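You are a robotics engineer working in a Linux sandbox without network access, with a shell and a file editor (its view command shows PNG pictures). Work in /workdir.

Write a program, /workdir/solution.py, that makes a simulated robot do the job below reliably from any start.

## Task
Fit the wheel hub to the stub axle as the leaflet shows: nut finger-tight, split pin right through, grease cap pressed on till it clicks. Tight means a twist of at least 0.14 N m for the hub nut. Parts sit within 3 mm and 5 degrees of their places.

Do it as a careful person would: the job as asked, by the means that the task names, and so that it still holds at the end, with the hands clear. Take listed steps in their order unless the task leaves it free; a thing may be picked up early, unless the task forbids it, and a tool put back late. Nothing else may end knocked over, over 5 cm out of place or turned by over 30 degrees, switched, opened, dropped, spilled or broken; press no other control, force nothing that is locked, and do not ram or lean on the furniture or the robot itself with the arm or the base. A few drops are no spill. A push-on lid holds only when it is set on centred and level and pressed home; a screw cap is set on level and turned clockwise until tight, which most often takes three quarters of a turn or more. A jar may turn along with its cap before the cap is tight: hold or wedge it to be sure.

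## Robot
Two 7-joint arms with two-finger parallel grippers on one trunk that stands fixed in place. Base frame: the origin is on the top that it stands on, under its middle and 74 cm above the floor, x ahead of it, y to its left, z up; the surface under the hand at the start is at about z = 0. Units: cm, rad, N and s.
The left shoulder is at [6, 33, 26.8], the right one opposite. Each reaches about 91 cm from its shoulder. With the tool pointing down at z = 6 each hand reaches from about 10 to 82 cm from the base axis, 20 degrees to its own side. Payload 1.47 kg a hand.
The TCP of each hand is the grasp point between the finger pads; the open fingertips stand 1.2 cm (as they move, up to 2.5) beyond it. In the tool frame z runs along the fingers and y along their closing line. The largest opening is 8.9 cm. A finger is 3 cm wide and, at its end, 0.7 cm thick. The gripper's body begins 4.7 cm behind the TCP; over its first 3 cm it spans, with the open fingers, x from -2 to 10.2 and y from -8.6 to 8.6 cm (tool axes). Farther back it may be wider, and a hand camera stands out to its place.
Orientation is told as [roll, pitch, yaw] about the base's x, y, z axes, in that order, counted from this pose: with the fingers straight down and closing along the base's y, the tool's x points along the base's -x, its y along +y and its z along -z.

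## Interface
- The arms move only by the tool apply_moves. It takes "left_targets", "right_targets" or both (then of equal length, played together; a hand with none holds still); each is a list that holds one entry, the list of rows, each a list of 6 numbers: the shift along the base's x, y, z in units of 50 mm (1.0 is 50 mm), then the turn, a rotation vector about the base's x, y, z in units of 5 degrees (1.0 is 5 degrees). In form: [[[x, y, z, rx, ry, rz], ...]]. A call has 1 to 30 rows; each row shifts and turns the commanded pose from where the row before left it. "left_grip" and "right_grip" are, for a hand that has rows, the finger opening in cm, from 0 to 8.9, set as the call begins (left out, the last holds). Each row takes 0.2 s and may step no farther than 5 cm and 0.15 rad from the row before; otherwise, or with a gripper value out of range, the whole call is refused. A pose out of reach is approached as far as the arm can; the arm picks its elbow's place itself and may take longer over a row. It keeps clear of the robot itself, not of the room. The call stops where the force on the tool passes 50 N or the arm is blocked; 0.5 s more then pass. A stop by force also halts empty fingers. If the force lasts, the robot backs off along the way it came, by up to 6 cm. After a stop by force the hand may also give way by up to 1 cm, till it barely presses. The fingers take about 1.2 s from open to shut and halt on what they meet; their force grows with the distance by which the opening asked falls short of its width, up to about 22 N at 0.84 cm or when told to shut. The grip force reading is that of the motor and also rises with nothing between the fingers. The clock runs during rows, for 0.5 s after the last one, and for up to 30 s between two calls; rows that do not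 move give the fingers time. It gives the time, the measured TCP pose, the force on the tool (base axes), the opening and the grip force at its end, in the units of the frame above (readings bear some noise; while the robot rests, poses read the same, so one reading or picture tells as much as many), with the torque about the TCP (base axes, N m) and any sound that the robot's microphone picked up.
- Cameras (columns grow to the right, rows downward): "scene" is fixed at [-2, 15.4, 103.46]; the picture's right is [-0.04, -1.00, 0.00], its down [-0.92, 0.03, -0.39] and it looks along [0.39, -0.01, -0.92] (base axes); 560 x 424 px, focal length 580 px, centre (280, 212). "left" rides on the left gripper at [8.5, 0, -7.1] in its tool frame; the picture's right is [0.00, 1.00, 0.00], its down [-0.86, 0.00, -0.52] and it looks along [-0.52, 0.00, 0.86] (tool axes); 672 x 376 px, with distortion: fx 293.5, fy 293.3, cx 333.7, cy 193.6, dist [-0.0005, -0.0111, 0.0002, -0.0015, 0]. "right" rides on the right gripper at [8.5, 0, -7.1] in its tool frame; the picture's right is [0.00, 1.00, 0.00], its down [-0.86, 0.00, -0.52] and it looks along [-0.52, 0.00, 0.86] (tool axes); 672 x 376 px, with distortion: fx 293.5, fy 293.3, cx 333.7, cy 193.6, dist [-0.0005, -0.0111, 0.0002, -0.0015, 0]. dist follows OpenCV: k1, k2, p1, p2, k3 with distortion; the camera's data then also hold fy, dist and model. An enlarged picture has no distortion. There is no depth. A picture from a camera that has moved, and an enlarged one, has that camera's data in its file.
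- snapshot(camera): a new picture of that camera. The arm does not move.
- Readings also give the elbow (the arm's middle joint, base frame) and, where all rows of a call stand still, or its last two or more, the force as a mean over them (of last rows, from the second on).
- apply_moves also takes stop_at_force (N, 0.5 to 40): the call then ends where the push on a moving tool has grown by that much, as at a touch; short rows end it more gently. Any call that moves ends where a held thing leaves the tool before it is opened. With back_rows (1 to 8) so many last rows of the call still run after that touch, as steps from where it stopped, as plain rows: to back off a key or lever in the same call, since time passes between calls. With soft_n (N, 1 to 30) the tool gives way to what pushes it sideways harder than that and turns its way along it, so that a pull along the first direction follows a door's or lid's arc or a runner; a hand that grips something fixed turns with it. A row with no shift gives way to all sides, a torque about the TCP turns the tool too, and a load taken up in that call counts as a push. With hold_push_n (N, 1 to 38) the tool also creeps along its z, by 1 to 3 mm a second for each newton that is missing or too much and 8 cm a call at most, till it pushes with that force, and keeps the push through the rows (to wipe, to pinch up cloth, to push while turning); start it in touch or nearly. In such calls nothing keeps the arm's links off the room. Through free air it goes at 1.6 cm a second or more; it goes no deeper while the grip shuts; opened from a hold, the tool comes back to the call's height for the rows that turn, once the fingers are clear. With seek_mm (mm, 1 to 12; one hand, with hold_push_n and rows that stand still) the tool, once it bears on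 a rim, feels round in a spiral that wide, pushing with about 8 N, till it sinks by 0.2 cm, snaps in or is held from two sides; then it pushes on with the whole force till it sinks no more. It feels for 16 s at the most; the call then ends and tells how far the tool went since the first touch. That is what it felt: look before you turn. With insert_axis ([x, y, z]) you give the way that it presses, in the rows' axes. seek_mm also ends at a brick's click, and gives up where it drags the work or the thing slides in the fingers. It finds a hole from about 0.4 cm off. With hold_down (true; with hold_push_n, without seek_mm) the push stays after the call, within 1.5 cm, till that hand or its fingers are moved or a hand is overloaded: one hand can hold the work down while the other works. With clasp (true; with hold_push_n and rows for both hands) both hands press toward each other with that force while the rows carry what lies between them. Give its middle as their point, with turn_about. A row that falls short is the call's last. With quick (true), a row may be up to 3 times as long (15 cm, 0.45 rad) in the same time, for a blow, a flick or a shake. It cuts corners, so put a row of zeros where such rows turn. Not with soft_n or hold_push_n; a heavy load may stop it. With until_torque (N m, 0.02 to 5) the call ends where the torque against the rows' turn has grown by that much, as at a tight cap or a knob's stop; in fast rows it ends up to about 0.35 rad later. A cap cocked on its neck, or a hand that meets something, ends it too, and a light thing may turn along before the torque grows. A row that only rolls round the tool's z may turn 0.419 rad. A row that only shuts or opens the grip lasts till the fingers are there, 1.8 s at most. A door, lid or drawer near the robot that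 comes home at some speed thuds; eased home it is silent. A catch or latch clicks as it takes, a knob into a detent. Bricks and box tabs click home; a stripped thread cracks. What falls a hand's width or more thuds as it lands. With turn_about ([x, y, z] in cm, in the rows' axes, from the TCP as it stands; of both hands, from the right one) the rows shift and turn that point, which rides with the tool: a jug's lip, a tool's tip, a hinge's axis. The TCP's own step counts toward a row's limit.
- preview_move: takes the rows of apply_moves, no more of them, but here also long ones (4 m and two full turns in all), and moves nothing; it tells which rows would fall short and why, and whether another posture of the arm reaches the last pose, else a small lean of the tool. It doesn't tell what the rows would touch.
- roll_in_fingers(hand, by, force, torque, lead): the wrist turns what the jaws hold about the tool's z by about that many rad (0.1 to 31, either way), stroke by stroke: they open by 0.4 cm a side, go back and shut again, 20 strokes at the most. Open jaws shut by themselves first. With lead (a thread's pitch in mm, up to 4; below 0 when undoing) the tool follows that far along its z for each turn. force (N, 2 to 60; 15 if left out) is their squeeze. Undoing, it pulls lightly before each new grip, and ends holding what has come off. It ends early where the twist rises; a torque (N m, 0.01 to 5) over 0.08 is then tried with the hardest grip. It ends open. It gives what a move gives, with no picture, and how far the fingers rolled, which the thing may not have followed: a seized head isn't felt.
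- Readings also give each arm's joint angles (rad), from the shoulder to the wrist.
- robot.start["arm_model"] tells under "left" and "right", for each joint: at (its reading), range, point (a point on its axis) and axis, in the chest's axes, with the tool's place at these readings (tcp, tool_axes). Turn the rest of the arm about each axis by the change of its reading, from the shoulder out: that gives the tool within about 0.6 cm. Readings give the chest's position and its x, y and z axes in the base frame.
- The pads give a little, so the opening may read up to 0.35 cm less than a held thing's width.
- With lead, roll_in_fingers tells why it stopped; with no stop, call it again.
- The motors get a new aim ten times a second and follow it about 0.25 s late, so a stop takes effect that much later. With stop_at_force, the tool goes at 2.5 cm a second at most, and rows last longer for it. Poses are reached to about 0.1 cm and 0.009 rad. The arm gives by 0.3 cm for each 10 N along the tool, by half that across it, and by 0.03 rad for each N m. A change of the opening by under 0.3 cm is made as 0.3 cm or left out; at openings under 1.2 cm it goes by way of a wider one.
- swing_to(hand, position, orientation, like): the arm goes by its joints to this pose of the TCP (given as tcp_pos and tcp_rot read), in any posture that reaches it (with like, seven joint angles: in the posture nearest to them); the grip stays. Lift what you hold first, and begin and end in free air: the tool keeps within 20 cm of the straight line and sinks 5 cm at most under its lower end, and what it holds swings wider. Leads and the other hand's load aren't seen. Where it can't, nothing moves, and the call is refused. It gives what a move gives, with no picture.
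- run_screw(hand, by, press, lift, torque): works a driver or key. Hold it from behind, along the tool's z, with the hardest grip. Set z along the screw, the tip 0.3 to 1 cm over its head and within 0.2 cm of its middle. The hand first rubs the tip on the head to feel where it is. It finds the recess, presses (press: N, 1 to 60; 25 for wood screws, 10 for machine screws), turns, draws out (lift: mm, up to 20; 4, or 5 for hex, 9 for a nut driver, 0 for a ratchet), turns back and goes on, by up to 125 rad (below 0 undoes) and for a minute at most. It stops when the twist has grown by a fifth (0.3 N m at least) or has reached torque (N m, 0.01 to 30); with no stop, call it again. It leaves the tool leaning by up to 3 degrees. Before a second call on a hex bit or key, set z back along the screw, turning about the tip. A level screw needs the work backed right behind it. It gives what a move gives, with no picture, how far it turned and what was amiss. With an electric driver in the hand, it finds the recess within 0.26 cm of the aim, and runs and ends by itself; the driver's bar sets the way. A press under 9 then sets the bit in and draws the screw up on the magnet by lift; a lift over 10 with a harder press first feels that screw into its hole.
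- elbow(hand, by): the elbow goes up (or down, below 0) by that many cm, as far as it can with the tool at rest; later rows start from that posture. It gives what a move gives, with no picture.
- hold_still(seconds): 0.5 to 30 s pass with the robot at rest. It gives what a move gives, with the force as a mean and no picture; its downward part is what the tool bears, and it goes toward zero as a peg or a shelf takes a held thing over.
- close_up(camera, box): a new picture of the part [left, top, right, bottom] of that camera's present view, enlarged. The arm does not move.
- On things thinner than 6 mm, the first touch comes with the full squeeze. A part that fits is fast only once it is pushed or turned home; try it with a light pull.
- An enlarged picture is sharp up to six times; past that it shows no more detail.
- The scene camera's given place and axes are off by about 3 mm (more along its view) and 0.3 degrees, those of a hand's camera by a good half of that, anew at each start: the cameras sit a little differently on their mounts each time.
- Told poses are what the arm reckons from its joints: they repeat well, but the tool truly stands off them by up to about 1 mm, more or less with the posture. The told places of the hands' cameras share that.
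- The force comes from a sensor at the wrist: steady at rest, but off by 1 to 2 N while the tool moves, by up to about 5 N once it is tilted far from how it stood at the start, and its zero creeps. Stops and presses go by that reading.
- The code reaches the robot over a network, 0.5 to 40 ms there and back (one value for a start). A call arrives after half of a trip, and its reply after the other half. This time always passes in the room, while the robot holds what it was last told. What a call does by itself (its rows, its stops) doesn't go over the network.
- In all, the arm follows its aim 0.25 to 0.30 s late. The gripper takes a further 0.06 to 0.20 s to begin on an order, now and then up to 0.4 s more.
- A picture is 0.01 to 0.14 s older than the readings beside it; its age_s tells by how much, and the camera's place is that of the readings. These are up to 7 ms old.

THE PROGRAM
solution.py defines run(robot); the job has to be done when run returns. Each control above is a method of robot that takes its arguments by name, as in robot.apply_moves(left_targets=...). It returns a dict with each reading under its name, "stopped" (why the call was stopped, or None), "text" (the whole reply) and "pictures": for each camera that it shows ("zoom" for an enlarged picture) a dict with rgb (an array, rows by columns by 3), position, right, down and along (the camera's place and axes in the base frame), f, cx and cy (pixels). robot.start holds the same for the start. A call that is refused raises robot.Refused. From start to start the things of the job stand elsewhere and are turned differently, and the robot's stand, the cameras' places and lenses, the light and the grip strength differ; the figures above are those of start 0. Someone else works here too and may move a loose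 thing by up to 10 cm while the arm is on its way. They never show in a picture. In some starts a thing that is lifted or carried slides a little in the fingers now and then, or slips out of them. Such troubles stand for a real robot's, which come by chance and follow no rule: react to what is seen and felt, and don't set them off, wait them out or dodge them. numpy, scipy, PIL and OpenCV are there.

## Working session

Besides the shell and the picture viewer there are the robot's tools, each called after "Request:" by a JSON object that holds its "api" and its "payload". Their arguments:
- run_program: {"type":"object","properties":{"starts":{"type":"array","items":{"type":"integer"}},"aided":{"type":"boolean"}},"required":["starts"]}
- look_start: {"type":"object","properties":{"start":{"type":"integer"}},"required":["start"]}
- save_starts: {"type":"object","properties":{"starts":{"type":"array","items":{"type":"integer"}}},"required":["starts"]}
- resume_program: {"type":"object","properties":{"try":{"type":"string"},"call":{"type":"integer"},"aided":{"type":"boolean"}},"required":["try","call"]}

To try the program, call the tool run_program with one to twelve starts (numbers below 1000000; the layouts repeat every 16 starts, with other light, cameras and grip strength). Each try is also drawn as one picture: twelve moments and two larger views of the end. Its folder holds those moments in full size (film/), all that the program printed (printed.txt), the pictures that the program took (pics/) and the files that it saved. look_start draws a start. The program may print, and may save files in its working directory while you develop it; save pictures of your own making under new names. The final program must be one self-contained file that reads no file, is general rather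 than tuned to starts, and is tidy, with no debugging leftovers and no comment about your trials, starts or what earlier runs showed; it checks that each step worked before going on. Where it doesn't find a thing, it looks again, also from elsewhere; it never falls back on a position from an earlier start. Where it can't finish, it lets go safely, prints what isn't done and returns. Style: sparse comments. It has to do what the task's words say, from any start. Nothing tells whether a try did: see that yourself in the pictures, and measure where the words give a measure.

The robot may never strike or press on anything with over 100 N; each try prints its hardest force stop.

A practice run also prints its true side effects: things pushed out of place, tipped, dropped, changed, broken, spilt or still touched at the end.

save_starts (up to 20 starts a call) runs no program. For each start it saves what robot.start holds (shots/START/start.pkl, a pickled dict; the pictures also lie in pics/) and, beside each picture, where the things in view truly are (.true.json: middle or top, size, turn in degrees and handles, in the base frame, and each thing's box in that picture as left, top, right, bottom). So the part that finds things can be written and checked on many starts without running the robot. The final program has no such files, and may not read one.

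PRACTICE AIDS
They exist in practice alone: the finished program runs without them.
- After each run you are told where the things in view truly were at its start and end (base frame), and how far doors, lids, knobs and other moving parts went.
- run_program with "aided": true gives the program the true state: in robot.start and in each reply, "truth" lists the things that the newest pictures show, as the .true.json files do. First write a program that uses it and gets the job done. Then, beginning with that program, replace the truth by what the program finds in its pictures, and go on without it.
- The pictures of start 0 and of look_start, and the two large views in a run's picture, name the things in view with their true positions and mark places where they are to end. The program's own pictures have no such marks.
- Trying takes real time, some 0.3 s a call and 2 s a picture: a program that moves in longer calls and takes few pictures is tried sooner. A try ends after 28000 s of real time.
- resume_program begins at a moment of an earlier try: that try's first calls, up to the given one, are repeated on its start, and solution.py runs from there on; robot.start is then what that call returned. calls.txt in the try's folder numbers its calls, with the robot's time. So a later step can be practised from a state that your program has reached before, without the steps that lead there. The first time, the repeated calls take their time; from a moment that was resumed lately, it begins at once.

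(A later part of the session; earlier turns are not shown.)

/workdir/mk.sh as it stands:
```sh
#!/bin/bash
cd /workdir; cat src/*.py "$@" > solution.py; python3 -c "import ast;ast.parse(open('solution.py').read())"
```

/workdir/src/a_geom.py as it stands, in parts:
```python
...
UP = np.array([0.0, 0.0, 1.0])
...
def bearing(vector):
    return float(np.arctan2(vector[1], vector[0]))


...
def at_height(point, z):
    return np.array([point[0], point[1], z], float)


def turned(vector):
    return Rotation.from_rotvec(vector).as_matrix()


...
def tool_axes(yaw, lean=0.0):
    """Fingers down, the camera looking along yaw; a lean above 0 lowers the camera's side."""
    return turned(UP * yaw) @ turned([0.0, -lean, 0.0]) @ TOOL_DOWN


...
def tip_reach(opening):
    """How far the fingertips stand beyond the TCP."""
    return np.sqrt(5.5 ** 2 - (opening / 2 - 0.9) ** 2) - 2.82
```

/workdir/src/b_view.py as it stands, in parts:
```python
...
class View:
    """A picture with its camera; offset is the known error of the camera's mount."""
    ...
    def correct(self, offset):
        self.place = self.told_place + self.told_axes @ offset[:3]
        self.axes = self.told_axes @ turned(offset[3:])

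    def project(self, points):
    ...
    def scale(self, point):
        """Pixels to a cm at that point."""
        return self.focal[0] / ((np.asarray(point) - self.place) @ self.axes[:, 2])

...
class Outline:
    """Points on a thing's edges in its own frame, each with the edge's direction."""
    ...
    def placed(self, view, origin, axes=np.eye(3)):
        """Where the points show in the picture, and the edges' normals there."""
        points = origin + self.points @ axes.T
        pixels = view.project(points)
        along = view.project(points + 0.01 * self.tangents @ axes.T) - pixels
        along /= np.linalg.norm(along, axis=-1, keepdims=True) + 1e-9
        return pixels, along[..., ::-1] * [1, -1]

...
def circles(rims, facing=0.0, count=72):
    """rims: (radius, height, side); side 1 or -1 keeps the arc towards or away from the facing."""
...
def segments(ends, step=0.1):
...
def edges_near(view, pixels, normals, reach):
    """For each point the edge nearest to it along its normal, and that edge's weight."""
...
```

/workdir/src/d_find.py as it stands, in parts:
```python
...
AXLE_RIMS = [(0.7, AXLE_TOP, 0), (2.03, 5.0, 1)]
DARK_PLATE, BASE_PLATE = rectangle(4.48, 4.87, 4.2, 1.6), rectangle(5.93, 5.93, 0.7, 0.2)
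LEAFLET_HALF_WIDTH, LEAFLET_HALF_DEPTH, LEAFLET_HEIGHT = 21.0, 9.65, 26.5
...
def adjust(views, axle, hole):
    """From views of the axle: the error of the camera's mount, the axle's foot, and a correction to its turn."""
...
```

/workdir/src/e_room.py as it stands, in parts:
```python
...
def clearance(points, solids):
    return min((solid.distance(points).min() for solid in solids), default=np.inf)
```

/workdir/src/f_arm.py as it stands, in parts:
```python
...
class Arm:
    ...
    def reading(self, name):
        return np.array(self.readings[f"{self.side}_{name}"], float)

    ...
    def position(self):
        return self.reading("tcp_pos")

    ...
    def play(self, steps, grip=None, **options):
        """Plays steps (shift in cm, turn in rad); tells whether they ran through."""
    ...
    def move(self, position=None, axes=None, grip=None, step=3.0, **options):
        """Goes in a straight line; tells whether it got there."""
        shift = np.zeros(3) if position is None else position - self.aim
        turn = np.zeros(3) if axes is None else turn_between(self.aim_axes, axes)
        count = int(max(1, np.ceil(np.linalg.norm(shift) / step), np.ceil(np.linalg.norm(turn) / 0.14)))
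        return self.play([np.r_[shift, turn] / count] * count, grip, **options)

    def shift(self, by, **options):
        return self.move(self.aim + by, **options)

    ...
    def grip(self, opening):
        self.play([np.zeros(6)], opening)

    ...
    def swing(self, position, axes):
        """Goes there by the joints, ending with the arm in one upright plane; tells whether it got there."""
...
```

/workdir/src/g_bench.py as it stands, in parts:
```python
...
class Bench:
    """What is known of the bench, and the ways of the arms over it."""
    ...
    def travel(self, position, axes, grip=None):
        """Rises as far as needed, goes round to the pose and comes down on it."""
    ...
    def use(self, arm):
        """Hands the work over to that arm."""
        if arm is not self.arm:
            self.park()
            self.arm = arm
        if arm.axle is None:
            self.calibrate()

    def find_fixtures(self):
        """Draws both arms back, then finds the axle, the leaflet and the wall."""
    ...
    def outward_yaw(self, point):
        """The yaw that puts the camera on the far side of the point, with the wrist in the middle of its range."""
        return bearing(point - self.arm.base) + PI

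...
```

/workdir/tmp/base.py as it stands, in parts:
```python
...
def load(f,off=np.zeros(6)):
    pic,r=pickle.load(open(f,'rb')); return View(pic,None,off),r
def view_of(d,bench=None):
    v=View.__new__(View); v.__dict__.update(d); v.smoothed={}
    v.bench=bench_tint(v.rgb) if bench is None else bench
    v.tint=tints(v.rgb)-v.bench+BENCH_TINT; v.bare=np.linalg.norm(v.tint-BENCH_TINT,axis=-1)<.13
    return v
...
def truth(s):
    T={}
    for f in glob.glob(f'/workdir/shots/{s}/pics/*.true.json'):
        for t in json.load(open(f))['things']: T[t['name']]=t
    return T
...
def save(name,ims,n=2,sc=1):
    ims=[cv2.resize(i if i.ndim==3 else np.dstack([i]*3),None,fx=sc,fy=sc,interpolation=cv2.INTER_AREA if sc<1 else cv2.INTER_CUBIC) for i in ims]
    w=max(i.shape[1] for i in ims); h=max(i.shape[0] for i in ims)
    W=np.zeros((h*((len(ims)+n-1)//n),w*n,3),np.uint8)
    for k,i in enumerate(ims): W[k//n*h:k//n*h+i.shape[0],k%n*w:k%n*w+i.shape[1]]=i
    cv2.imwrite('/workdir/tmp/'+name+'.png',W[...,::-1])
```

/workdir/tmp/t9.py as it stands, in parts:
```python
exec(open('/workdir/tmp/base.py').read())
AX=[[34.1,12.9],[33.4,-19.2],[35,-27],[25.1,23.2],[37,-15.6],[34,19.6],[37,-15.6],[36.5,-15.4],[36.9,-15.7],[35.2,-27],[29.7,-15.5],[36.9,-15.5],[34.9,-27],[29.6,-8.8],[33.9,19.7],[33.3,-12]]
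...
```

Request:
{"api": "run_program", "payload": {"starts": [17,18,20,21,22,23,25,26,28,29,30,31], "aided": true}}

```text
start 17: the program ran to its end; ended at 74 s after 59 calls; force stops 0; side effects: none; picture: runs/024_start17/film.png
truly, at the start (base frame, cm): brown grease seal middle [10.9, -18.9, 0.4], turned 91.0 degrees; black bearing spacer middle [26.6, -24.0, 1.1], turned -148.0 degrees; wheel hub middle [28.7, -8.5, 2.7], turned -29.0 degrees; small taper bearing middle [19.6, -29.3, 0.7], turned 65.0 degrees; thrust washer middle [55.1, -36.1, 1.5], turned -13.0 degrees; slotted nut lock middle [45.3, -50.9, 0.9], turned 125.0 degrees; split pin middle [61.2, -37.5, 1.5], turned -13.0 degrees; orange centring ring middle [39.3, -38.3, 0.5], turned -68.0 degrees; hub nut middle [35.3, -49.0, 0.5], turned 42.0 degrees; grease cap middle [42.5, -13.0, 1.9], turned -44.0 degrees; leaflet middle [56.7, -4.3, 13.3], turned -43.0 degrees
truly, at the end (base frame, cm): brown grease seal middle [10.9, -18.9, 0.4], turned 91.0 degrees; large taper bearing middle [25.4, 5.6, 0.8], turned 139.0 degrees; black bearing spacer middle [26.6, -24.0, 1.1], turned -148.0 degrees; wheel hub middle [28.7, -8.5, 2.7], turned -29.0 degrees; small taper bearing middle [19.6, -29.3, 0.7], turned 65.0 degrees; thrust washer middle [55.1, -36.1, 1.5], turned -13.0 degrees; slotted nut lock middle [45.3, -50.9, 0.9], turned 125.0 degrees; split pin middle [61.2, -37.5, 1.5], turned -13.0 degrees; orange centring ring middle [39.3, -38.3, 0.5], turned -68.0 degrees; hub nut middle [35.3, -49.0, 0.5], turned 42.0 degrees; grease cap middle [42.5, -13.0, 1.9], turned -44.0 degrees; leaflet middle [56.7, -4.3, 13.3], turned -43.0 degrees; ribbed parts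 rest middle [58.3, -36.8, 0.7], turned -13.0 degrees
right [ 33.111 -19.357   0.   ] 134.83790587323398 wall [42.245]
cal [ 0.055  0.13   0.305  0.19   0.028 -0.05 ] [ 33.233 -19.097  -0.176] 134.86500895398115
  touch 0.7 -0.18 2.7; -0.18 2.7; -0.18 5.5; unseen set()

start 18: the program ran to its end; ended at 73 s after 57 calls; force stops 0; side effects: none; picture: runs/024_start18/film.png
truly, at the start (base frame, cm): brown grease seal middle [28.4, 16.0, 0.4], turned 12.0 degrees; large taper bearing middle [17.5, -20.6, 0.8], turned -170.0 degrees; black bearing spacer middle [21.1, -13.2, 1.1], turned -130.0 degrees; wheel hub middle [42.2, -8.3, 2.7], turned 63.0 degrees; small taper bearing middle [24.1, 6.3, 0.7], turned -98.0 degrees; thrust washer middle [31.2, -54.2, 1.5], turned -120.0 degrees; slotted nut lock middle [42.2, -44.5, 0.9], turned 127.0 degrees; split pin middle [28.1, -59.5, 1.5], turned -120.0 degrees; orange centring ring middle [45.5, -52.2, 0.5], turned -73.0 degrees; hub nut middle [21.3, -29.2, 0.5], turned 98.0 degrees; grease cap middle [34.0, -44.3, 1.9], turned 136.0 degrees; ribbed parts rest middle [29.5, -57.0, 0.7], turned -120.0 degrees; leaflet middle [62.6, -29.1, 13.3], turned -94.0 degrees
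truly, at the end (base frame, cm): brown grease seal middle [28.4, 16.0, 0.4], turned 12.0 degrees; large taper bearing middle [17.5, -20.6, 0.8], turned -170.0 degrees; black bearing spacer middle [21.1, -13.2, 1.1], turned -130.0 degrees; wheel hub middle [42.2, -8.3, 2.7], turned 63.0 degrees; small taper bearing middle [24.1, 6.3, 0.7], turned -98.0 degrees; thrust washer middle [31.2, -54.2, 1.5], turned -120.0 degrees; slotted nut lock middle [42.2, -44.5, 0.9], turned 127.0 degrees; split pin middle [28.1, -59.5, 1.5], turned -120.0 degrees; orange centring ring middle [45.5, -52.2, 0.5], turned -73.0 degrees; hub nut middle [21.3, -29.2, 0.5], turned 98.0 degrees; grease cap middle [34.0, -44.3, 1.9], turned 136.0 degrees; leaflet middle [62.6, -29.1, 13.3], turned -94.0 degrees; ribbed parts rest middle [29.5, -57.0, 0.7], turned -120.0 degrees
right [ 35.28  -27.403   0.   ] 90.1588476094625 wall [41.979]
cal [ 0.203  0.003 -0.153  0.469 -0.152 -0.168] [ 35.028 -26.984  -0.126] 90.38088494277814
  touch 0.5 -0.14 2.4; -0.14 2.6; -0.14 5.1; unseen {'brown grease seal'}

start 20: the program ran to its end; ended at 70 s after 56 calls; force stops 0; side effects: none; picture: runs/024_start20/film.png
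truly, at the start (base frame, cm): brown grease seal middle [21.5, -21.1, 0.4], turned -90.0 degrees; large taper bearing middle [18.7, -1.3, 0.8], turned -144.0 degrees; black bearing spacer middle [17.5, -10.9, 1.1], turned -33.0 degrees; wheel hub middle [33.2, -4.7, 2.7], turned 96.0 degrees; small taper bearing middle [14.2, 13.0, 0.7], turned 156.0 degrees; thrust washer middle [58.4, -31.8, 1.5], turned -52.0 degrees; slotted nut lock middle [42.3, -43.3, 0.9], turned 137.0 degrees; split pin middle [62.2, -36.7, 1.5], turned -52.0 degrees; orange centring ring middle [74.3, -28.6, 0.5], turned 37.0 degrees; hub nut middle [42.0, -36.3, 0.5], turned -85.0 degrees; grease cap middle [33.7, -28.4, 1.9], turned -53.0 degrees; leaflet middle [58.0, 4.6, 13.3], turned -50.0 degrees
truly, at the end (base frame, cm): brown grease seal middle [21.5, -21.1, 0.4], turned -90.0 degrees; large taper bearing middle [18.7, -1.3, 0.8], turned -144.0 degrees; black bearing spacer middle [17.5, -10.9, 1.1], turned -33.0 degrees; wheel hub middle [33.2, -4.7, 2.7], turned 96.0 degrees; small taper bearing middle [14.2, 13.0, 0.7], turned 156.0 degrees; thrust washer middle [58.4, -31.8, 1.5], turned -52.0 degrees; slotted nut lock middle [42.3, -43.3, 0.9], turned 137.0 degrees; split pin middle [62.2, -36.7, 1.5], turned -52.0 degrees; orange centring ring middle [74.3, -28.6, 0.5], turned 37.0 degrees; hub nut middle [42.0, -36.3, 0.5], turned -85.0 degrees; grease cap middle [33.7, -28.4, 1.9], turned -53.0 degrees; leaflet middle [58.0, 4.6, 13.3], turned -50.0 degrees; ribbed parts rest middle [60.4, -34.4, 0.7], turned -52.0 degrees
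right [ 36.413 -15.641   0.   ] 134.6105144539113 wall [41.749]
cal [ 0.027  0.122  0.582 -0.086 -0.052 -0.039] [ 36.771 -15.549  -0.146] 135.08717343185813
  touch 0.5 -0.15 0.0; -0.15 2.5; -0.15 4.8; unseen set()

start 21: the program ran to its end; ended at 73 s after 58 calls; force stops 0; side effects: none; picture: runs/024_start21/film.png
truly, at the start (base frame, cm): brown grease seal middle [26.1, 48.0, 0.4], turned 19.0 degrees; large taper bearing middle [44.4, 38.7, 0.8], turned 136.0 degrees; black bearing spacer middle [26.3, 36.0, 1.1], turned -104.0 degrees; wheel hub middle [49.8, 24.4, 2.7], turned 132.0 degrees; small taper bearing middle [60.0, 33.7, 0.7], turned 122.0 degrees; thrust washer middle [13.9, 8.5, 1.5], turned -114.0 degrees; slotted nut lock middle [12.4, 16.3, 0.9], turned 165.0 degrees; split pin middle [11.4, 2.9, 1.5], turned -114.0 degrees; orange centring ring middle [40.1, 8.9, 0.5], turned 174.0 degrees; hub nut middle [37.2, 27.0, 0.5], turned -26.0 degrees; grease cap middle [24.3, 13.6, 1.9], turned -123.0 degrees; leaflet middle [54.7, -0.2, 13.3], turned -132.0 degrees; ribbed parts rest middle [12.6, 5.5, 0.7], turned -114.0 degrees
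truly, at the end (base frame, cm): brown grease seal middle [26.1, 48.0, 0.4], turned 19.0 degrees; large taper bearing middle [44.4, 38.7, 0.8], turned 136.0 degrees; black bearing spacer middle [26.3, 36.0, 1.1], turned -104.0 degrees; wheel hub middle [49.8, 24.4, 2.7], turned 132.0 degrees; small taper bearing middle [60.0, 33.7, 0.7], turned 122.0 degrees; thrust washer middle [13.9, 8.5, 1.5], turned -114.0 degrees; slotted nut lock middle [12.4, 16.3, 0.9], turned 165.0 degrees; split pin middle [11.4, 2.9, 1.5], turned -114.0 degrees; orange centring ring middle [40.1, 8.9, 0.5], turned 174.0 degrees; hub nut middle [37.2, 27.0, 0.5], turned -26.0 degrees; grease cap middle [24.3, 13.6, 1.9], turned -123.0 degrees; leaflet middle [54.7, -0.2, 13.3], turned -132.0 degrees; ribbed parts rest middle [12.6, 5.5, 0.7], turned -114.0 degrees
left [34.244 19.938  0.   ] 44.89707551316376 wall [41.861]
cal [-0.224 -0.33   0.364  0.375  0.003  0.066] [33.856 19.852 -0.246] 45.223820452497954
  touch 0.7 -0.25 2.6; -0.25 2.5; -0.25 4.7; unseen set()

start 22: the program ran to its end; ended at 69 s after 56 calls; force stops 0; side effects: none; picture: runs/024_start22/film.png
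truly, at the start (base frame, cm): brown grease seal middle [17.1, -1.2, 0.4], turned 71.0 degrees; large taper bearing middle [44.1, -20.9, 0.8], turned -22.0 degrees; black bearing spacer middle [25.9, -20.8, 1.1], turned 67.0 degrees; wheel hub middle [30.1, -6.7, 2.7], turned -142.0 degrees; small taper bearing middle [37.8, 0.9, 0.7], turned 130.0 degrees; thrust washer middle [64.8, -20.6, 1.5], turned -39.0 degrees; slotted nut lock middle [35.4, -38.2, 0.9], turned 5.0 degrees; split pin middle [69.6, -24.6, 1.5], turned -39.0 degrees; orange centring ring middle [58.0, -26.3, 0.5], turned -162.0 degrees; hub nut middle [36.7, -25.7, 0.5], turned -160.0 degrees; grease cap middle [48.8, -13.5, 1.9], turned -60.0 degrees; leaflet middle [54.7, 10.0, 13.3], turned -50.0 degrees
truly, at the end (base frame, cm): brown grease seal middle [17.1, -1.2, 0.4], turned 71.0 degrees; large taper bearing middle [44.1, -20.9, 0.8], turned -22.0 degrees; black bearing spacer middle [25.9, -20.8, 1.1], turned 67.0 degrees; wheel hub middle [30.1, -6.7, 2.7], turned -142.0 degrees; small taper bearing middle [37.8, 0.9, 0.7], turned 130.0 degrees; thrust washer middle [64.8, -20.6, 1.5], turned -39.0 degrees; slotted nut lock middle [35.4, -38.2, 0.9], turned 5.0 degrees; split pin middle [69.6, -24.6, 1.5], turned -39.0 degrees; orange centring ring middle [58.0, -26.3, 0.5], turned -162.0 degrees; hub nut middle [36.7, -25.7, 0.5], turned -160.0 degrees; grease cap middle [48.8, -13.5, 1.9], turned -60.0 degrees; leaflet middle [54.7, 10.0, 13.3], turned -50.0 degrees
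right [ 37.027 -15.772   0.   ] 134.86631538248997 wall [41.939]
cal [ 0.15  -0.162  0.122  0.332  0.004 -0.016] [ 36.747 -15.558  -0.196] 134.87907550817977
  touch 0.4 -0.2 0.3; -0.2 2.6; -0.2 4.9; unseen set()

start 23: the program crashed; ended at 8 s after 6 calls; force stops 0; side effects: none; picture: runs/024_start23/film.png
truly, at the start (base frame, cm): brown grease seal middle [26.7, -18.1, 0.4], turned 151.0 degrees; large taper bearing middle [17.2, -29.1, 0.8], turned -137.0 degrees; black bearing spacer middle [11.5, -19.3, 1.1], turned -115.0 degrees; wheel hub middle [27.9, 3.3, 2.7], turned 34.0 degrees; small taper bearing middle [14.9, -3.3, 0.7], turned 116.0 degrees; thrust washer middle [50.9, -18.5, 1.5], turned -17.0 degrees; slotted nut lock middle [38.1, -4.1, 0.9], turned 54.0 degrees; split pin middle [56.9, -20.2, 1.5], turned -17.0 degrees; orange centring ring middle [72.2, -32.8, 0.5], turned 132.0 degrees; hub nut middle [35.2, -33.4, 0.5], turned 145.0 degrees; grease cap middle [39.2, -26.3, 1.9], turned 57.0 degrees
truly, at the end (base frame, cm): brown grease seal middle [26.7, -18.1, 0.4], turned 151.0 degrees; large taper bearing middle [17.2, -29.1, 0.8], turned -137.0 degrees; black bearing spacer middle [11.5, -19.3, 1.1], turned -115.0 degrees; wheel hub middle [27.9, 3.3, 2.7], turned 34.0 degrees; small taper bearing middle [14.9, -3.3, 0.7], turned 116.0 degrees; thrust washer middle [50.9, -18.5, 1.5], turned -17.0 degrees; slotted nut lock middle [38.1, -4.1, 0.9], turned 54.0 degrees; split pin middle [56.9, -20.2, 1.5], turned -17.0 degrees; orange centring ring middle [72.2, -32.8, 0.5], turned 132.0 degrees; hub nut middle [35.2, -33.4, 0.5], turned 145.0 degrees; grease cap middle [39.2, -26.3, 1.9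], turned 57.0 degrees
right [ 37.385 -15.534   0.   ] 134.85744816602505 wall [41.276]
Traceback (most recent call last):
  File "solution.py", line 778, in run
    b.use(arm); print('cal',arm.mount_error*[1,1,1,100,100,100],arm.axle,np.degrees(b.hole))
    ~~~~~^^^^^
  File "solution.py", line 700, in use
    self.calibrate()
    ~~~~~~~~~~~~~~^^
  File "solution.py", line 754, in calibrate
    self.travel(self.axle + height * UP, tool_axes(self.outward_yaw(self.axle) - roll), WIDE_OPEN)
    ~~~~~~~~~~~^^^^^^^^^^^^^^^^^^^^^^^^^^^^^^^^^^^^^^^^^^^^^^^^^^^^^^^^^^^^^^^^^^^^^^^^^^^^^^^^^^^
  File "solution.py", line 689, in travel
    raise Trouble(f"the {arm.side} arm was held up on its way")
<run_path>.Trouble: the right arm was held up on its way

start 25: the program ran to its end; ended at 74 s after 59 calls; force stops 0; side effects: none; picture: runs/024_start25/film.png
truly, at the start (base frame, cm): brown grease seal middle [34.9, 4.3, 0.4], turned 55.0 degrees; large taper bearing middle [22.2, -32.1, 0.8], turned -173.0 degrees; black bearing spacer middle [12.2, -4.9, 1.1], turned 98.0 degrees; wheel hub middle [25.9, -16.5, 2.7], turned -117.0 degrees; small taper bearing middle [38.8, -13.9, 0.7], turned 120.0 degrees; thrust washer middle [28.6, -48.0, 1.5], turned -83.0 degrees; slotted nut lock middle [46.7, -21.7, 0.9], turned 75.0 degrees; split pin middle [29.4, -54.1, 1.5], turned -83.0 degrees; orange centring ring middle [26.4, -69.3, 0.5], turned -119.0 degrees; hub nut middle [17.5, -39.2, 0.5], turned -50.0 degrees; grease cap middle [37.3, -35.9, 1.9], turned -126.0 degrees; leaflet middle [63.9, -18.9, 13.3], turned -86.0 degrees
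truly, at the end (base frame, cm): brown grease seal middle [34.9, 4.3, 0.4], turned 55.0 degrees; large taper bearing middle [22.2, -32.1, 0.8], turned -173.0 degrees; black bearing spacer middle [12.2, -4.9, 1.1], turned 98.0 degrees; wheel hub middle [25.9, -16.5, 2.7], turned -117.0 degrees; small taper bearing middle [38.8, -13.9, 0.7], turned 120.0 degrees; thrust washer middle [28.6, -48.0, 1.5], turned -83.0 degrees; slotted nut lock middle [46.7, -21.7, 0.9], turned 75.0 degrees; split pin middle [29.4, -54.1, 1.5], turned -83.0 degrees; orange centring ring middle [26.4, -69.3, 0.5], turned -119.0 degrees; hub nut middle [17.5, -39.2, 0.5], turned -50.0 degrees; grease cap middle [37.3, -35.9, 1.9], turned -126.0 degrees; leaflet middle [63.9, -18.9, 13.3], turned -86.0 degrees; ribbed parts rest middle [29.0, -51.3, 0.7], turned -83.0 degrees
right [ 34.891 -27.181   0.   ] 90.15690311231738 wall [41.851]
cal [-0.075 -0.017  0.315  0.397 -0.16  -0.043] [ 35.007 -26.979  -0.166] 90.0732422994713
  touch 0.5 -0.18 2.7; -0.18 2.8; -0.18 5.5; unseen set()

start 26: the program ran to its end; ended at 73 s after 58 calls; force stops 0; side effects: none; picture: runs/024_start26/film.png
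truly, at the start (base frame, cm): brown grease seal middle [9.9, 9.3, 0.4], turned 87.0 degrees; large taper bearing middle [19.2, -23.9, 0.8], turned -95.0 degrees; black bearing spacer middle [16.3, -13.0, 1.1], turned -49.0 degrees; wheel hub middle [21.5, 1.5, 2.7], turned 74.0 degrees; small taper bearing middle [21.1, 19.9, 0.7], turned -66.0 degrees; thrust washer middle [53.2, -28.7, 1.5], turned -75.0 degrees; slotted nut lock middle [23.4, -34.4, 0.9], turned 36.0 degrees; split pin middle [54.7, -34.7, 1.5], turned -75.0 degrees; orange centring ring middle [48.6, -48.4, 0.5], turned 129.0 degrees; hub nut middle [34.9, -21.6, 0.5], turned 110.0 degrees; grease cap middle [44.9, -19.7, 1.9], turned 90.0 degrees; leaflet middle [52.8, 0.4, 13.3], turned -43.0 degrees
truly, at the end (base frame, cm): brown grease seal middle [9.9, 9.3, 0.4], turned 87.0 degrees; large taper bearing middle [19.2, -23.9, 0.8], turned -95.0 degrees; black bearing spacer middle [16.3, -13.0, 1.1], turned -49.0 degrees; wheel hub middle [21.5, 1.5, 2.7], turned 74.0 degrees; small taper bearing middle [21.1, 19.9, 0.7], turned -66.0 degrees; thrust washer middle [53.2, -28.7, 1.5], turned -75.0 degrees; slotted nut lock middle [23.4, -34.4, 0.9], turned 36.0 degrees; split pin middle [54.7, -34.7, 1.5], turned -75.0 degrees; orange centring ring middle [48.6, -48.4, 0.5], turned 129.0 degrees; hub nut middle [34.9, -21.6, 0.5], turned 110.0 degrees; grease cap middle [44.9, -19.7, 1.9], turned 90.0 degrees; leaflet middle [52.8, 0.4, 13.3], turned -43.0 degrees; ribbed parts rest middle [54.0, -31.9, 0.7], turned -75.0 degrees
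right [ 30.128 -15.615   0.   ] 134.98825599191878 wall [41.95]
cal [ 0.04  -0.379  0.234  0.137 -0.1   -0.074] [ 29.694 -15.58   -0.196] 135.06685502303003
  touch 0.5 -0.2 0.3; -0.2 2.6; -0.2 5.6; unseen set()

start 28: the program ran to its end; ended at 73 s after 58 calls; force stops 0; side effects: none; picture: runs/024_start28/film.png
truly, at the start (base frame, cm): brown grease seal middle [14.7, -6.4, 0.4], turned -11.0 degrees; large taper bearing middle [42.5, 7.7, 0.8], turned -37.0 degrees; black bearing spacer middle [19.4, -17.9, 1.1], turned -1.0 degrees; wheel hub middle [40.9, -11.0, 2.7], turned -163.0 degrees; thrust washer middle [42.6, -48.3, 1.5], turned -98.0 degrees; slotted nut lock middle [29.6, -57.7, 0.9], turned -114.0 degrees; split pin middle [41.8, -54.4, 1.5], turned -98.0 degrees; orange centring ring middle [21.1, -28.2, 0.5], turned -53.0 degrees; hub nut middle [31.1, -37.7, 0.5], turned 123.0 degrees; grease cap middle [42.0, -37.8, 1.9], turned 174.0 degrees; ribbed parts rest middle [42.2, -51.5, 0.7], turned -98.0 degrees
truly, at the end (base frame, cm): brown grease seal middle [14.7, -6.4, 0.4], turned -11.0 degrees; large taper bearing middle [42.5, 7.7, 0.8], turned -37.0 degrees; black bearing spacer middle [19.4, -17.9, 1.1], turned -1.0 degrees; wheel hub middle [40.9, -11.0, 2.7], turned -163.0 degrees; small taper bearing middle [6.8, -20.9, 0.7], turned 69.0 degrees; thrust washer middle [42.6, -48.3, 1.5], turned -98.0 degrees; slotted nut lock middle [29.6, -57.7, 0.9], turned -114.0 degrees; split pin middle [41.8, -54.4, 1.5], turned -98.0 degrees; orange centring ring middle [21.1, -28.2, 0.5], turned -53.0 degrees; hub nut middle [31.1, -37.7, 0.5], turned 123.0 degrees; grease cap middle [42.0, -37.8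, 1.9], turned 174.0 degrees; leaflet middle [63.1, -29.9, 13.3], turned -81.0 degrees; ribbed parts rest middle [42.2, -51.5, 0.7], turned -98.0 degrees
right [ 35.484 -26.693   0.   ] 89.69391949400473 wall [41.863]
cal [-0.353 -0.326  0.218  0.278 -0.123 -0.02 ] [ 35.043 -26.996  -0.166] 89.7453009942965
  touch 0.5 -0.17 2.4; -0.17 2.2; -0.17 5.1; unseen {'brown grease seal'}

start 29: the program ran to its end; ended at 73 s after 57 calls; force stops 0; side effects: none; picture: runs/024_start29/film.png
truly, at the start (base frame, cm): brown grease seal middle [14.7, -14.1, 0.4], turned -85.0 degrees; large taper bearing middle [23.7, -24.7, 0.8], turned 64.0 degrees; black bearing spacer middle [17.2, 12.5, 1.1], turned -51.0 degrees; wheel hub middle [23.0, 2.7, 2.7], turned 59.0 degrees; small taper bearing middle [8.2, 4.2, 0.7], turned 36.0 degrees; thrust washer middle [46.6, -32.1, 1.5], turned -72.0 degrees; slotted nut lock middle [29.4, -19.8, 0.9], turned 3.0 degrees; split pin middle [48.5, -38.0, 1.5], turned -72.0 degrees; orange centring ring middle [62.2, -28.0, 0.5], turned 29.0 degrees; hub nut middle [35.1, -22.6, 0.5], turned -109.0 degrees; grease cap middle [44.9, -12.7, 1.9], turned 86.0 degrees; leaflet middle [56.9, 4.1, 13.3], turned -55.0 degrees; ribbed parts rest middle [47.6, -35.3, 0.7], turned -72.0 degrees
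truly, at the end (base frame, cm): brown grease seal middle [14.7, -14.1, 0.4], turned -85.0 degrees; large taper bearing middle [23.7, -24.7, 0.8], turned 64.0 degrees; black bearing spacer middle [17.2, 12.5, 1.1], turned -51.0 degrees; wheel hub middle [23.0, 2.7, 2.7], turned 59.0 degrees; small taper bearing middle [8.2, 4.2, 0.7], turned 36.0 degrees; thrust washer middle [46.6, -32.1, 1.5], turned -72.0 degrees; slotted nut lock middle [29.4, -19.8, 0.9], turned 3.0 degrees; split pin middle [48.5, -38.0, 1.5], turned -72.0 degrees; orange centring ring middle [62.2, -28.0, 0.5], turned 29.0 degrees; hub nut middle [35.1, -22.6, 0.5], turned -109.0 degrees; grease cap middle [44.9, -12.7, 1.9], turned 86.0 degrees; leaflet middle [56.9, 4.1, 13.3], turned -55.0 degrees
right [29.881 -8.317  0.   ] 135.2571026439411 wall [41.818]
cal [-0.11  -0.124  0.375  0.434 -0.127 -0.036] [29.693 -8.493 -0.176] 135.14959770548327
  touch 0.2 -0.18 2.0; -0.16 2.2; -0.16 5.3; unseen set()

start 30: the program ran to its end; ended at 74 s after 59 calls; force stops 0; side effects: none; picture: runs/024_start30/film.png
truly, at the start (base frame, cm): brown grease seal middle [21.5, 26.3, 0.4], turned -40.0 degrees; large taper bearing middle [67.8, 35.9, 0.8], turned 151.0 degrees; black bearing spacer middle [45.2, 34.3, 1.1], turned -121.0 degrees; wheel hub middle [53.0, 27.3, 2.7], turned 133.0 degrees; small taper bearing middle [25.9, 46.1, 0.7], turned 32.0 degrees; thrust washer middle [20.2, 12.2, 1.5], turned -139.0 degrees; slotted nut lock middle [39.4, 14.4, 0.9], turned -54.0 degrees; orange centring ring middle [19.5, -19.7, 0.5], turned 62.0 degrees; hub nut middle [10.4, 12.7, 0.5], turned 129.0 degrees; grease cap middle [32.8, 8.3, 1.9], turned -87.0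 degrees; leaflet middle [55.0, 3.1, 13.3], turned -133.0 degrees
truly, at the end (base frame, cm): brown grease seal middle [21.5, 26.3, 0.4], turned -40.0 degrees; large taper bearing middle [67.8, 35.9, 0.8], turned 151.0 degrees; black bearing spacer middle [45.2, 34.3, 1.1], turned -121.0 degrees; wheel hub middle [53.0, 27.3, 2.7], turned 133.0 degrees; small taper bearing middle [25.9, 46.1, 0.7], turned 32.0 degrees; thrust washer middle [20.2, 12.2, 1.5], turned -139.0 degrees; slotted nut lock middle [39.4, 14.4, 0.9], turned -54.0 degrees; split pin middle [15.5, 8.1, 1.5], turned -139.0 degrees; orange centring ring middle [19.5, -19.7, 0.5], turned 62.0 degrees; hub nut middle [10.4, 12.7, 0.5], turned 129.0 degrees; grease cap middle [32.8, 8.3, 1.9], turned -87.0 degrees; leaflet middle [55.0, 3.1, 13.3], turned -133.0 degrees; ribbed parts rest middle [17.7, 10.0, 0.7], turned -139.0 degrees
left [33.67  19.754  0.   ] 45.04387806842698 wall [42.198]
cal [ 0.075 -0.034  0.415 -0.132  0.134  0.056] [33.913 19.783 -0.186] 44.97452159258171
  touch 0.9 -0.19 3.0; -0.19 3.0; -0.19 5.5; unseen set()

start 31: the program ran to its end; ended at 72 s after 57 calls; force stops 0; side effects: none; picture: runs/024_start31/film.png
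truly, at the start (base frame, cm): brown grease seal middle [23.4, -19.8, 0.4], turned 163.0 degrees; large taper bearing middle [31.5, -1.8, 0.8], turned 69.0 degrees; black bearing spacer middle [3.4, 13.4, 1.1], turned -46.0 degrees; wheel hub middle [20.8, 4.6, 2.7], turned -60.0 degrees; small taper bearing middle [32.3, -24.9, 0.7], turned -74.0 degrees; thrust washer middle [53.9, -25.0, 1.5], turned -59.0 degrees; slotted nut lock middle [43.5, -31.4, 0.9], turned 25.0 degrees; split pin middle [57.1, -30.3, 1.5], turned -59.0 degrees; orange centring ring middle [68.6, -36.8, 0.5], turned -178.0 degrees; hub nut middle [42.4, -24.8, 0.5], turned 58.0 degrees; grease cap middle [46.3, -14.5, 1.9], turned 61.0 degrees; leaflet middle [51.9, 4.3, 13.3], turned -51.0 degrees; ribbed parts rest middle [55.6, -27.9, 0.7], turned -59.0 degrees
truly, at the end (base frame, cm): brown grease seal middle [23.4, -19.8, 0.4], turned 163.0 degrees; large taper bearing middle [31.5, -1.8, 0.8], turned 69.0 degrees; black bearing spacer middle [3.4, 13.4, 1.1], turned -46.0 degrees; wheel hub middle [20.8, 4.6, 2.7], turned -60.0 degrees; small taper bearing middle [32.3, -24.9, 0.7], turned -74.0 degrees; thrust washer middle [53.9, -25.0, 1.5], turned -59.0 degrees; slotted nut lock middle [43.5, -31.4, 0.9], turned 25.0 degrees; orange centring ring middle [68.6, -36.8, 0.5], turned -178.0 degrees; hub nut middle [42.4, -24.8, 0.5], turned 58.0 degrees; grease cap middle [46.3, -14.5, 1.9], turned 61.0 degrees; leaflet middle [51.9, 4.3, 13.3], turned -51.0 degrees; ribbed parts rest middle [55.6, -27.9, 0.7], turned -59.0 degrees
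right [ 33.012 -12.072   0.   ] 135.8632598622914 wall [42.807]
cal [ 0.113 -0.1    0.478  0.195  0.024 -0.025] [ 33.23  -12.09   -0.206] 135.22591618724218
  touch 0.1 -0.21 -0.4; -0.22 1.9; -0.22 4.6; unseen set()
```

```bash
cd /workdir && cut -c1-260 runs/024_start23/calls.txt; cat > dev/p2.py <<'E'
def run(robot):
    np.set_printoptions(precision=3,suppress=True,linewidth=160)
    b=Bench(robot); b.find_fixtures(); arm=b.arm
    try: b.use(arm)
    except Trouble as e:
        print(e,arm.readings['text'][:900]); arm.swing(b.axle+UP*23,tool_axes(b.outward_yaw(b.axle))); b.use(arm)
    A=arm.axle; print(A)
    def probe(P,g,z0,R,tag):
        b.travel(at_height(P,z0+6),R,g); arm.grip(g); arm.move(at_height(P,z0+3.2)); arm.shift(-UP*2.4,step=.1,stop_at_force=2.5); o=[(round(arm.position[2],2),arm.reading('ft_force')[2])]
        for k in range(3):
            arm.play([np.r_[0,0,-.07,0,0,0]]+[np.zeros(6)]*3); o.append((round(arm.position[2],2),arm.reading('ft_force')[2]))
        print(tag,g,arm.opening,'model',round(tip_reach(arm.opening),2),[(float(a),float(f)) for a,f in o]); arm.shift(UP*2)
    R=tool_axes(b.outward_yaw(A)); probe(A,0,13,R,'top')
    F=np.array([47.,-33,0]); R=tool_axes(b.outward_yaw(F))
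    for g in (0,1,2.2,3.4,4.5,5.6,7.2,8.9): probe(F,g,0,R,'table')
    for F in ([24,-40,0],[62,-33,0],[76,-42,0],[40,8,0]):
        F=np.array(F,float)
        if clearance(F[None]+UP*3,b.fixtures)>9: probe(F,2.2,0,tool_axes(b.outward_yaw(F)),str(F))
E
./mk.sh dev/p2.py
```

```text
1 2.6 s apply_moves
2 4.6 s apply_moves
3 4.6 s snapshot
4 4.7 s snapshot
5 4.9 s close_up
6 7.9 s apply_moves
```

Request:
{"api": "run_program", "payload": {"starts": [23], "aided": true}}

```text
start 23: the program ran to its end; ended at 170 s after 130 calls; force stops 0; side effects: none; picture: runs/025_start23/film.png
truly, at the start (base frame, cm): brown grease seal middle [26.7, -18.1, 0.4], turned 151.0 degrees; large taper bearing middle [17.2, -29.1, 0.8], turned -137.0 degrees; black bearing spacer middle [11.5, -19.3, 1.1], turned -115.0 degrees; wheel hub middle [27.9, 3.3, 2.7], turned 34.0 degrees; small taper bearing middle [14.9, -3.3, 0.7], turned 116.0 degrees; thrust washer middle [50.9, -18.5, 1.5], turned -17.0 degrees; slotted nut lock middle [38.1, -4.1, 0.9], turned 54.0 degrees; split pin middle [56.9, -20.2, 1.5], turned -17.0 degrees; orange centring ring middle [72.2, -32.8, 0.5], turned 132.0 degrees; hub nut middle [35.2, -33.4, 0.5], turned 145.0 degrees; grease cap middle [39.2, -26.3, 1.9], turned 57.0 degrees
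truly, at the end (base frame, cm): brown grease seal middle [26.7, -18.1, 0.4], turned 151.0 degrees; large taper bearing middle [17.2, -29.1, 0.8], turned -137.0 degrees; black bearing spacer middle [11.5, -19.3, 1.1], turned -115.0 degrees; wheel hub middle [27.9, 3.3, 2.7], turned 34.0 degrees; small taper bearing middle [14.9, -3.3, 0.7], turned 116.0 degrees; thrust washer middle [50.9, -18.5, 1.5], turned -17.0 degrees; slotted nut lock middle [38.1, -4.1, 0.9], turned 54.0 degrees; orange centring ring middle [72.2, -32.8, 0.5], turned 132.0 degrees; hub nut middle [29.6, -31.2, 0.5], turned 147.0 degrees; grease cap middle [39.2, -26.3, 1.9], turned 57.0 degrees; ribbed parts rest middle [54.1, -19.4, 0.7], turned -17.0 degrees; highlighter middle [104.7, -59.4, 0.9], turned 25.0 degrees; leaflet middle [62.0, -1.6, 13.3], turned -52.0 degrees
the right arm was held up on its way time_s: 8.1
left_tcp_pos: [20.07, 12.33, 59.94]
left_tcp_rot: [0.0, -0.002, -0.002]
left_ft_force: [0.0, -0.1, 0.0]
left_moment: [0.0, 0.0, 0.0]
left_opening: 8.87
left_finger_force: 0.1
left_joint angles: [1.225, -0.3, -0.145, 1.152, -0.058, 2.285, -2.094]
left_elbow: [5.5, 36.69, 56.3]
right_tcp_pos: [33.79, -30.8, 59.95]
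right_tcp_rot: [0.0, -0.005, 0.972]
right_ft_force: [0.1, 0.0, -0.1]
right_moment: [0.0, 0.01, 0.0]
right_opening: 8.87
right_finger_force: 0.1
right_joint angles: [2.374, -0.749, -0.501, 0.92, -0.977, 2.731, -3.058]
right_elbow: [19.71, -42.71, 51.4]
right hand out of reach, approached as far as the arm can: row 9 (row 9: the arm would meet the robot's body; short by 0.7 cm and 0.122 rad)
right joints allow a turn about the tool's z of: [6.283, 0.0]
chest position: [0.01, 0.01, 26.8]
chest axes: [[1.0, 0.0001, 0.0], [-0.0001, 1.0, 0.0], [0.0, 0.0, 1.0]]
[ 36.821 -15.506  -0.106]
top 0 0.0 model 2.61 [(15.53, 0.5), (15.53, 2.5), (15.53, 2.4), (15.53, 5.0)]
table 0 0.0 model 2.61 [(2.54, 0.1), (2.53, 2.4), (2.53, 2.4), (2.53, 4.9)]
table 1 0.99 model 2.67 [(2.63, -0.2), (2.62, 2.4), (2.62, 2.3), (2.62, 5.1)]
table 2.2 2.2 model 2.68 [(2.64, 0.3), (2.63, 2.3), (2.63, 2.4), (2.63, 5.1)]
table 3.4 3.41 model 2.62 [(2.57, 0.3), (2.56, 2.4), (2.56, 2.5), (2.56, 4.1)]
table 4.5 4.53 model 2.51 [(2.46, 0.4), (2.45, 2.4), (2.45, 2.2), (2.45, 5.0)]
table 5.6 5.64 model 2.33 [(2.28, 0.4), (2.27, 2.4), (2.27, 2.5), (2.26, 5.2)]
table 7.2 7.25 model 1.96 [(1.93, 0.4), (1.92, 2.5), (1.92, 2.5), (1.91, 5.2)]
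table 8.9 8.87 model 1.39 [(1.34, 0.5), (1.33, 2.4), (1.33, 2.4), (1.33, 5.4)]
[ 24. -40.   0.] 2.2 2.17 model 2.68 [(2.58, 0.5), (2.58, 2.8), (2.58, 2.9), (2.58, 8.0)]
[ 76. -42.   0.] 2.2 2.2 model 2.68 [(2.41, 0.7), (2.41, 2.3), (2.41, 2.7), (2.41, 4.2)]
```

```bash
cd /workdir && sed -i 's/ - 2.82$/ - 2.98/' src/a_geom.py && cat > tmp/t10.py <<'E'
exec(open('/workdir/tmp/base.py').read())
def pic(f):
    d=json.load(open(f[:-4]+'.json')); d['rgb']=cv2.imread(f)[...,::-1]; return d
out=[]
for r in sorted(glob.glob('runs/024_*')):
    if not glob.glob(r+'/survey.pkl'): continue
    S=pickle.load(open(r+'/survey.pkl','rb')); A=S['axle']*[1,1,0]; hole=S['hole']
    V=[View(pic(f)) for f in sorted(glob.glob(r+'/pics/*_zoom.png'))[1:7]]
    off,A,turn=adjust(V,A,hole); hole+=turn
    def model(v,g):
        return circles([(g[0],13,0),(g[1],g[2],1)],bearing(v.place-A)-hole)+Outline(*[np.array(x) for x in (segments(DARK_PLATE,.5).points*[g[3]/4.48,g[4]/4.87,g[5]/4.2],segments(DARK_PLATE,.5).tangents)])
    x=np.r_[off,A,0,.7,2.03,5,4.48,4.87,4.2]; sp=np.r_[[.2]*3,[.004]*3,2,2,.002,.05,[.3]*6]; x0=np.r_[np.zeros(6),x[6:]]
    for it in range(2):
        seen=[]
        for v in V:
            o=model(v,x[10:]); px,n=o.placed(v,x[6:9],turned(UP*(hole+x[9]))); f,w=edges_near(v,px,n,.04*v.scale(A+9*UP)); seen.append((v,f,n*w[:,None]*10/v.scale(A+9*UP)))
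        def res(x):
            o=[(x-x0)/sp]
            for v,f,n in seen:
                v.correct(x[:6]); o.append(((v.project(x[6:9]+model(v,x[10:]).points@turned(UP*(hole+x[9])).T)-f)*n).sum(1))
            return np.concatenate(o)
        x=least_squares(res,x,loss='soft_l1',f_scale=.5,x_scale=sp,max_nfev=15).x; res(x)
    print(r[-7:],x[:6]*[1,1,1,100,100,100],x[10:]); out.append(x)
print(np.mean(out,0)*np.r_[1,1,1,100,100,100,[1]*10]); print(np.std(out,0)[10:])
E
python3 tmp/t10.py
```

```text
start17 [-0.011  0.135  0.001  0.427 -0.072 -0.034] [0.701 2.038 4.957 4.516 4.926 4.111]
start18 [ 0.053  0.08  -0.507  0.202 -0.163 -0.12 ] [0.704 2.056 4.92  4.552 4.956 4.098]
start20 [-0.027  0.111  0.206 -0.043 -0.087 -0.034] [0.705 2.046 4.942 4.535 4.936 4.109]
start21 [-0.132 -0.259  0.126  0.156 -0.04   0.023] [0.693 2.015 5.029 4.486 4.887 4.225]
start22 [-0.01  -0.172 -0.094  0.035  0.047  0.031] [0.695 2.015 5.027 4.489 4.891 4.22 ]
start25 [ 0.087  0.041  0.082 -0.039 -0.225 -0.14 ] [0.701 2.029 5.03  4.506 4.909 4.219]
start26 [ 0.059 -0.178  0.164  0.024 -0.125 -0.094] [0.694 2.012 4.983 4.477 4.883 4.222]
start28 [-0.324 -0.139 -0.01   0.292 -0.06  -0.01 ] [0.703 2.038 4.994 4.516 4.921 4.157]
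start29 [ 0.004 -0.108  0.083  0.127 -0.211 -0.113] [0.7   2.029 4.975 4.522 4.93  4.128]
start30 [ 0.064  0.032  0.125 -0.02   0.171  0.05 ] [0.697 2.026 4.903 4.52  4.928 4.125]
start31 [ 0.039  0.073  0.286  0.266 -0.02  -0.022] [0.695 2.022 4.936 4.518 4.929 4.109]
[ -0.018  -0.035   0.042   0.13   -0.071  -0.042  33.842 -11.624   0.     -0.      0.699   2.03    4.972   4.512   4.918   4.157]
[0.004 0.013 0.043 0.021 0.022 0.051]
```

```bash
cd /workdir && sed -i 's/rectangle(4.48, 4.87, 4.2, 1.6)/rectangle(4.5, 4.9, 4.18, 1.6)/' src/d_find.py && cat >> tmp/base.py <<'E'
ALL=pickle.load(open('/workdir/tmp/truth.pkl','rb'))
def surveys():
    for f in sorted(glob.glob('/workdir/runs/02[34]_*/survey.pkl')):
        S=pickle.load(open(f,'rb')); s=int(f.split('start')[1].split('/')[0])
        S['views']=[(n,view_of(d,S['bench'])) for n,d in S['views']]; yield s,S
E
cat > tmp/t11.py <<'E'
exec(open('/workdir/tmp/base.py').read())
ims=[];z=[]
for s,S in surveys():
    if s in(21,):
        for n,v in S['views']:
            if n=='whole': 
                im=v.rgb.copy(); im2=im.copy(); im2[v.bare]=(0,90,0); ims+=[im2]
    if s in(21,26,29):
        z+=[v.rgb[:,148:524] for n,v in S['views'] if n!='whole'][:10]
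save('m',ims,2); save('a',z,10,.42)
E
python3 tmp/t11.py
```

```text
(no output)
```

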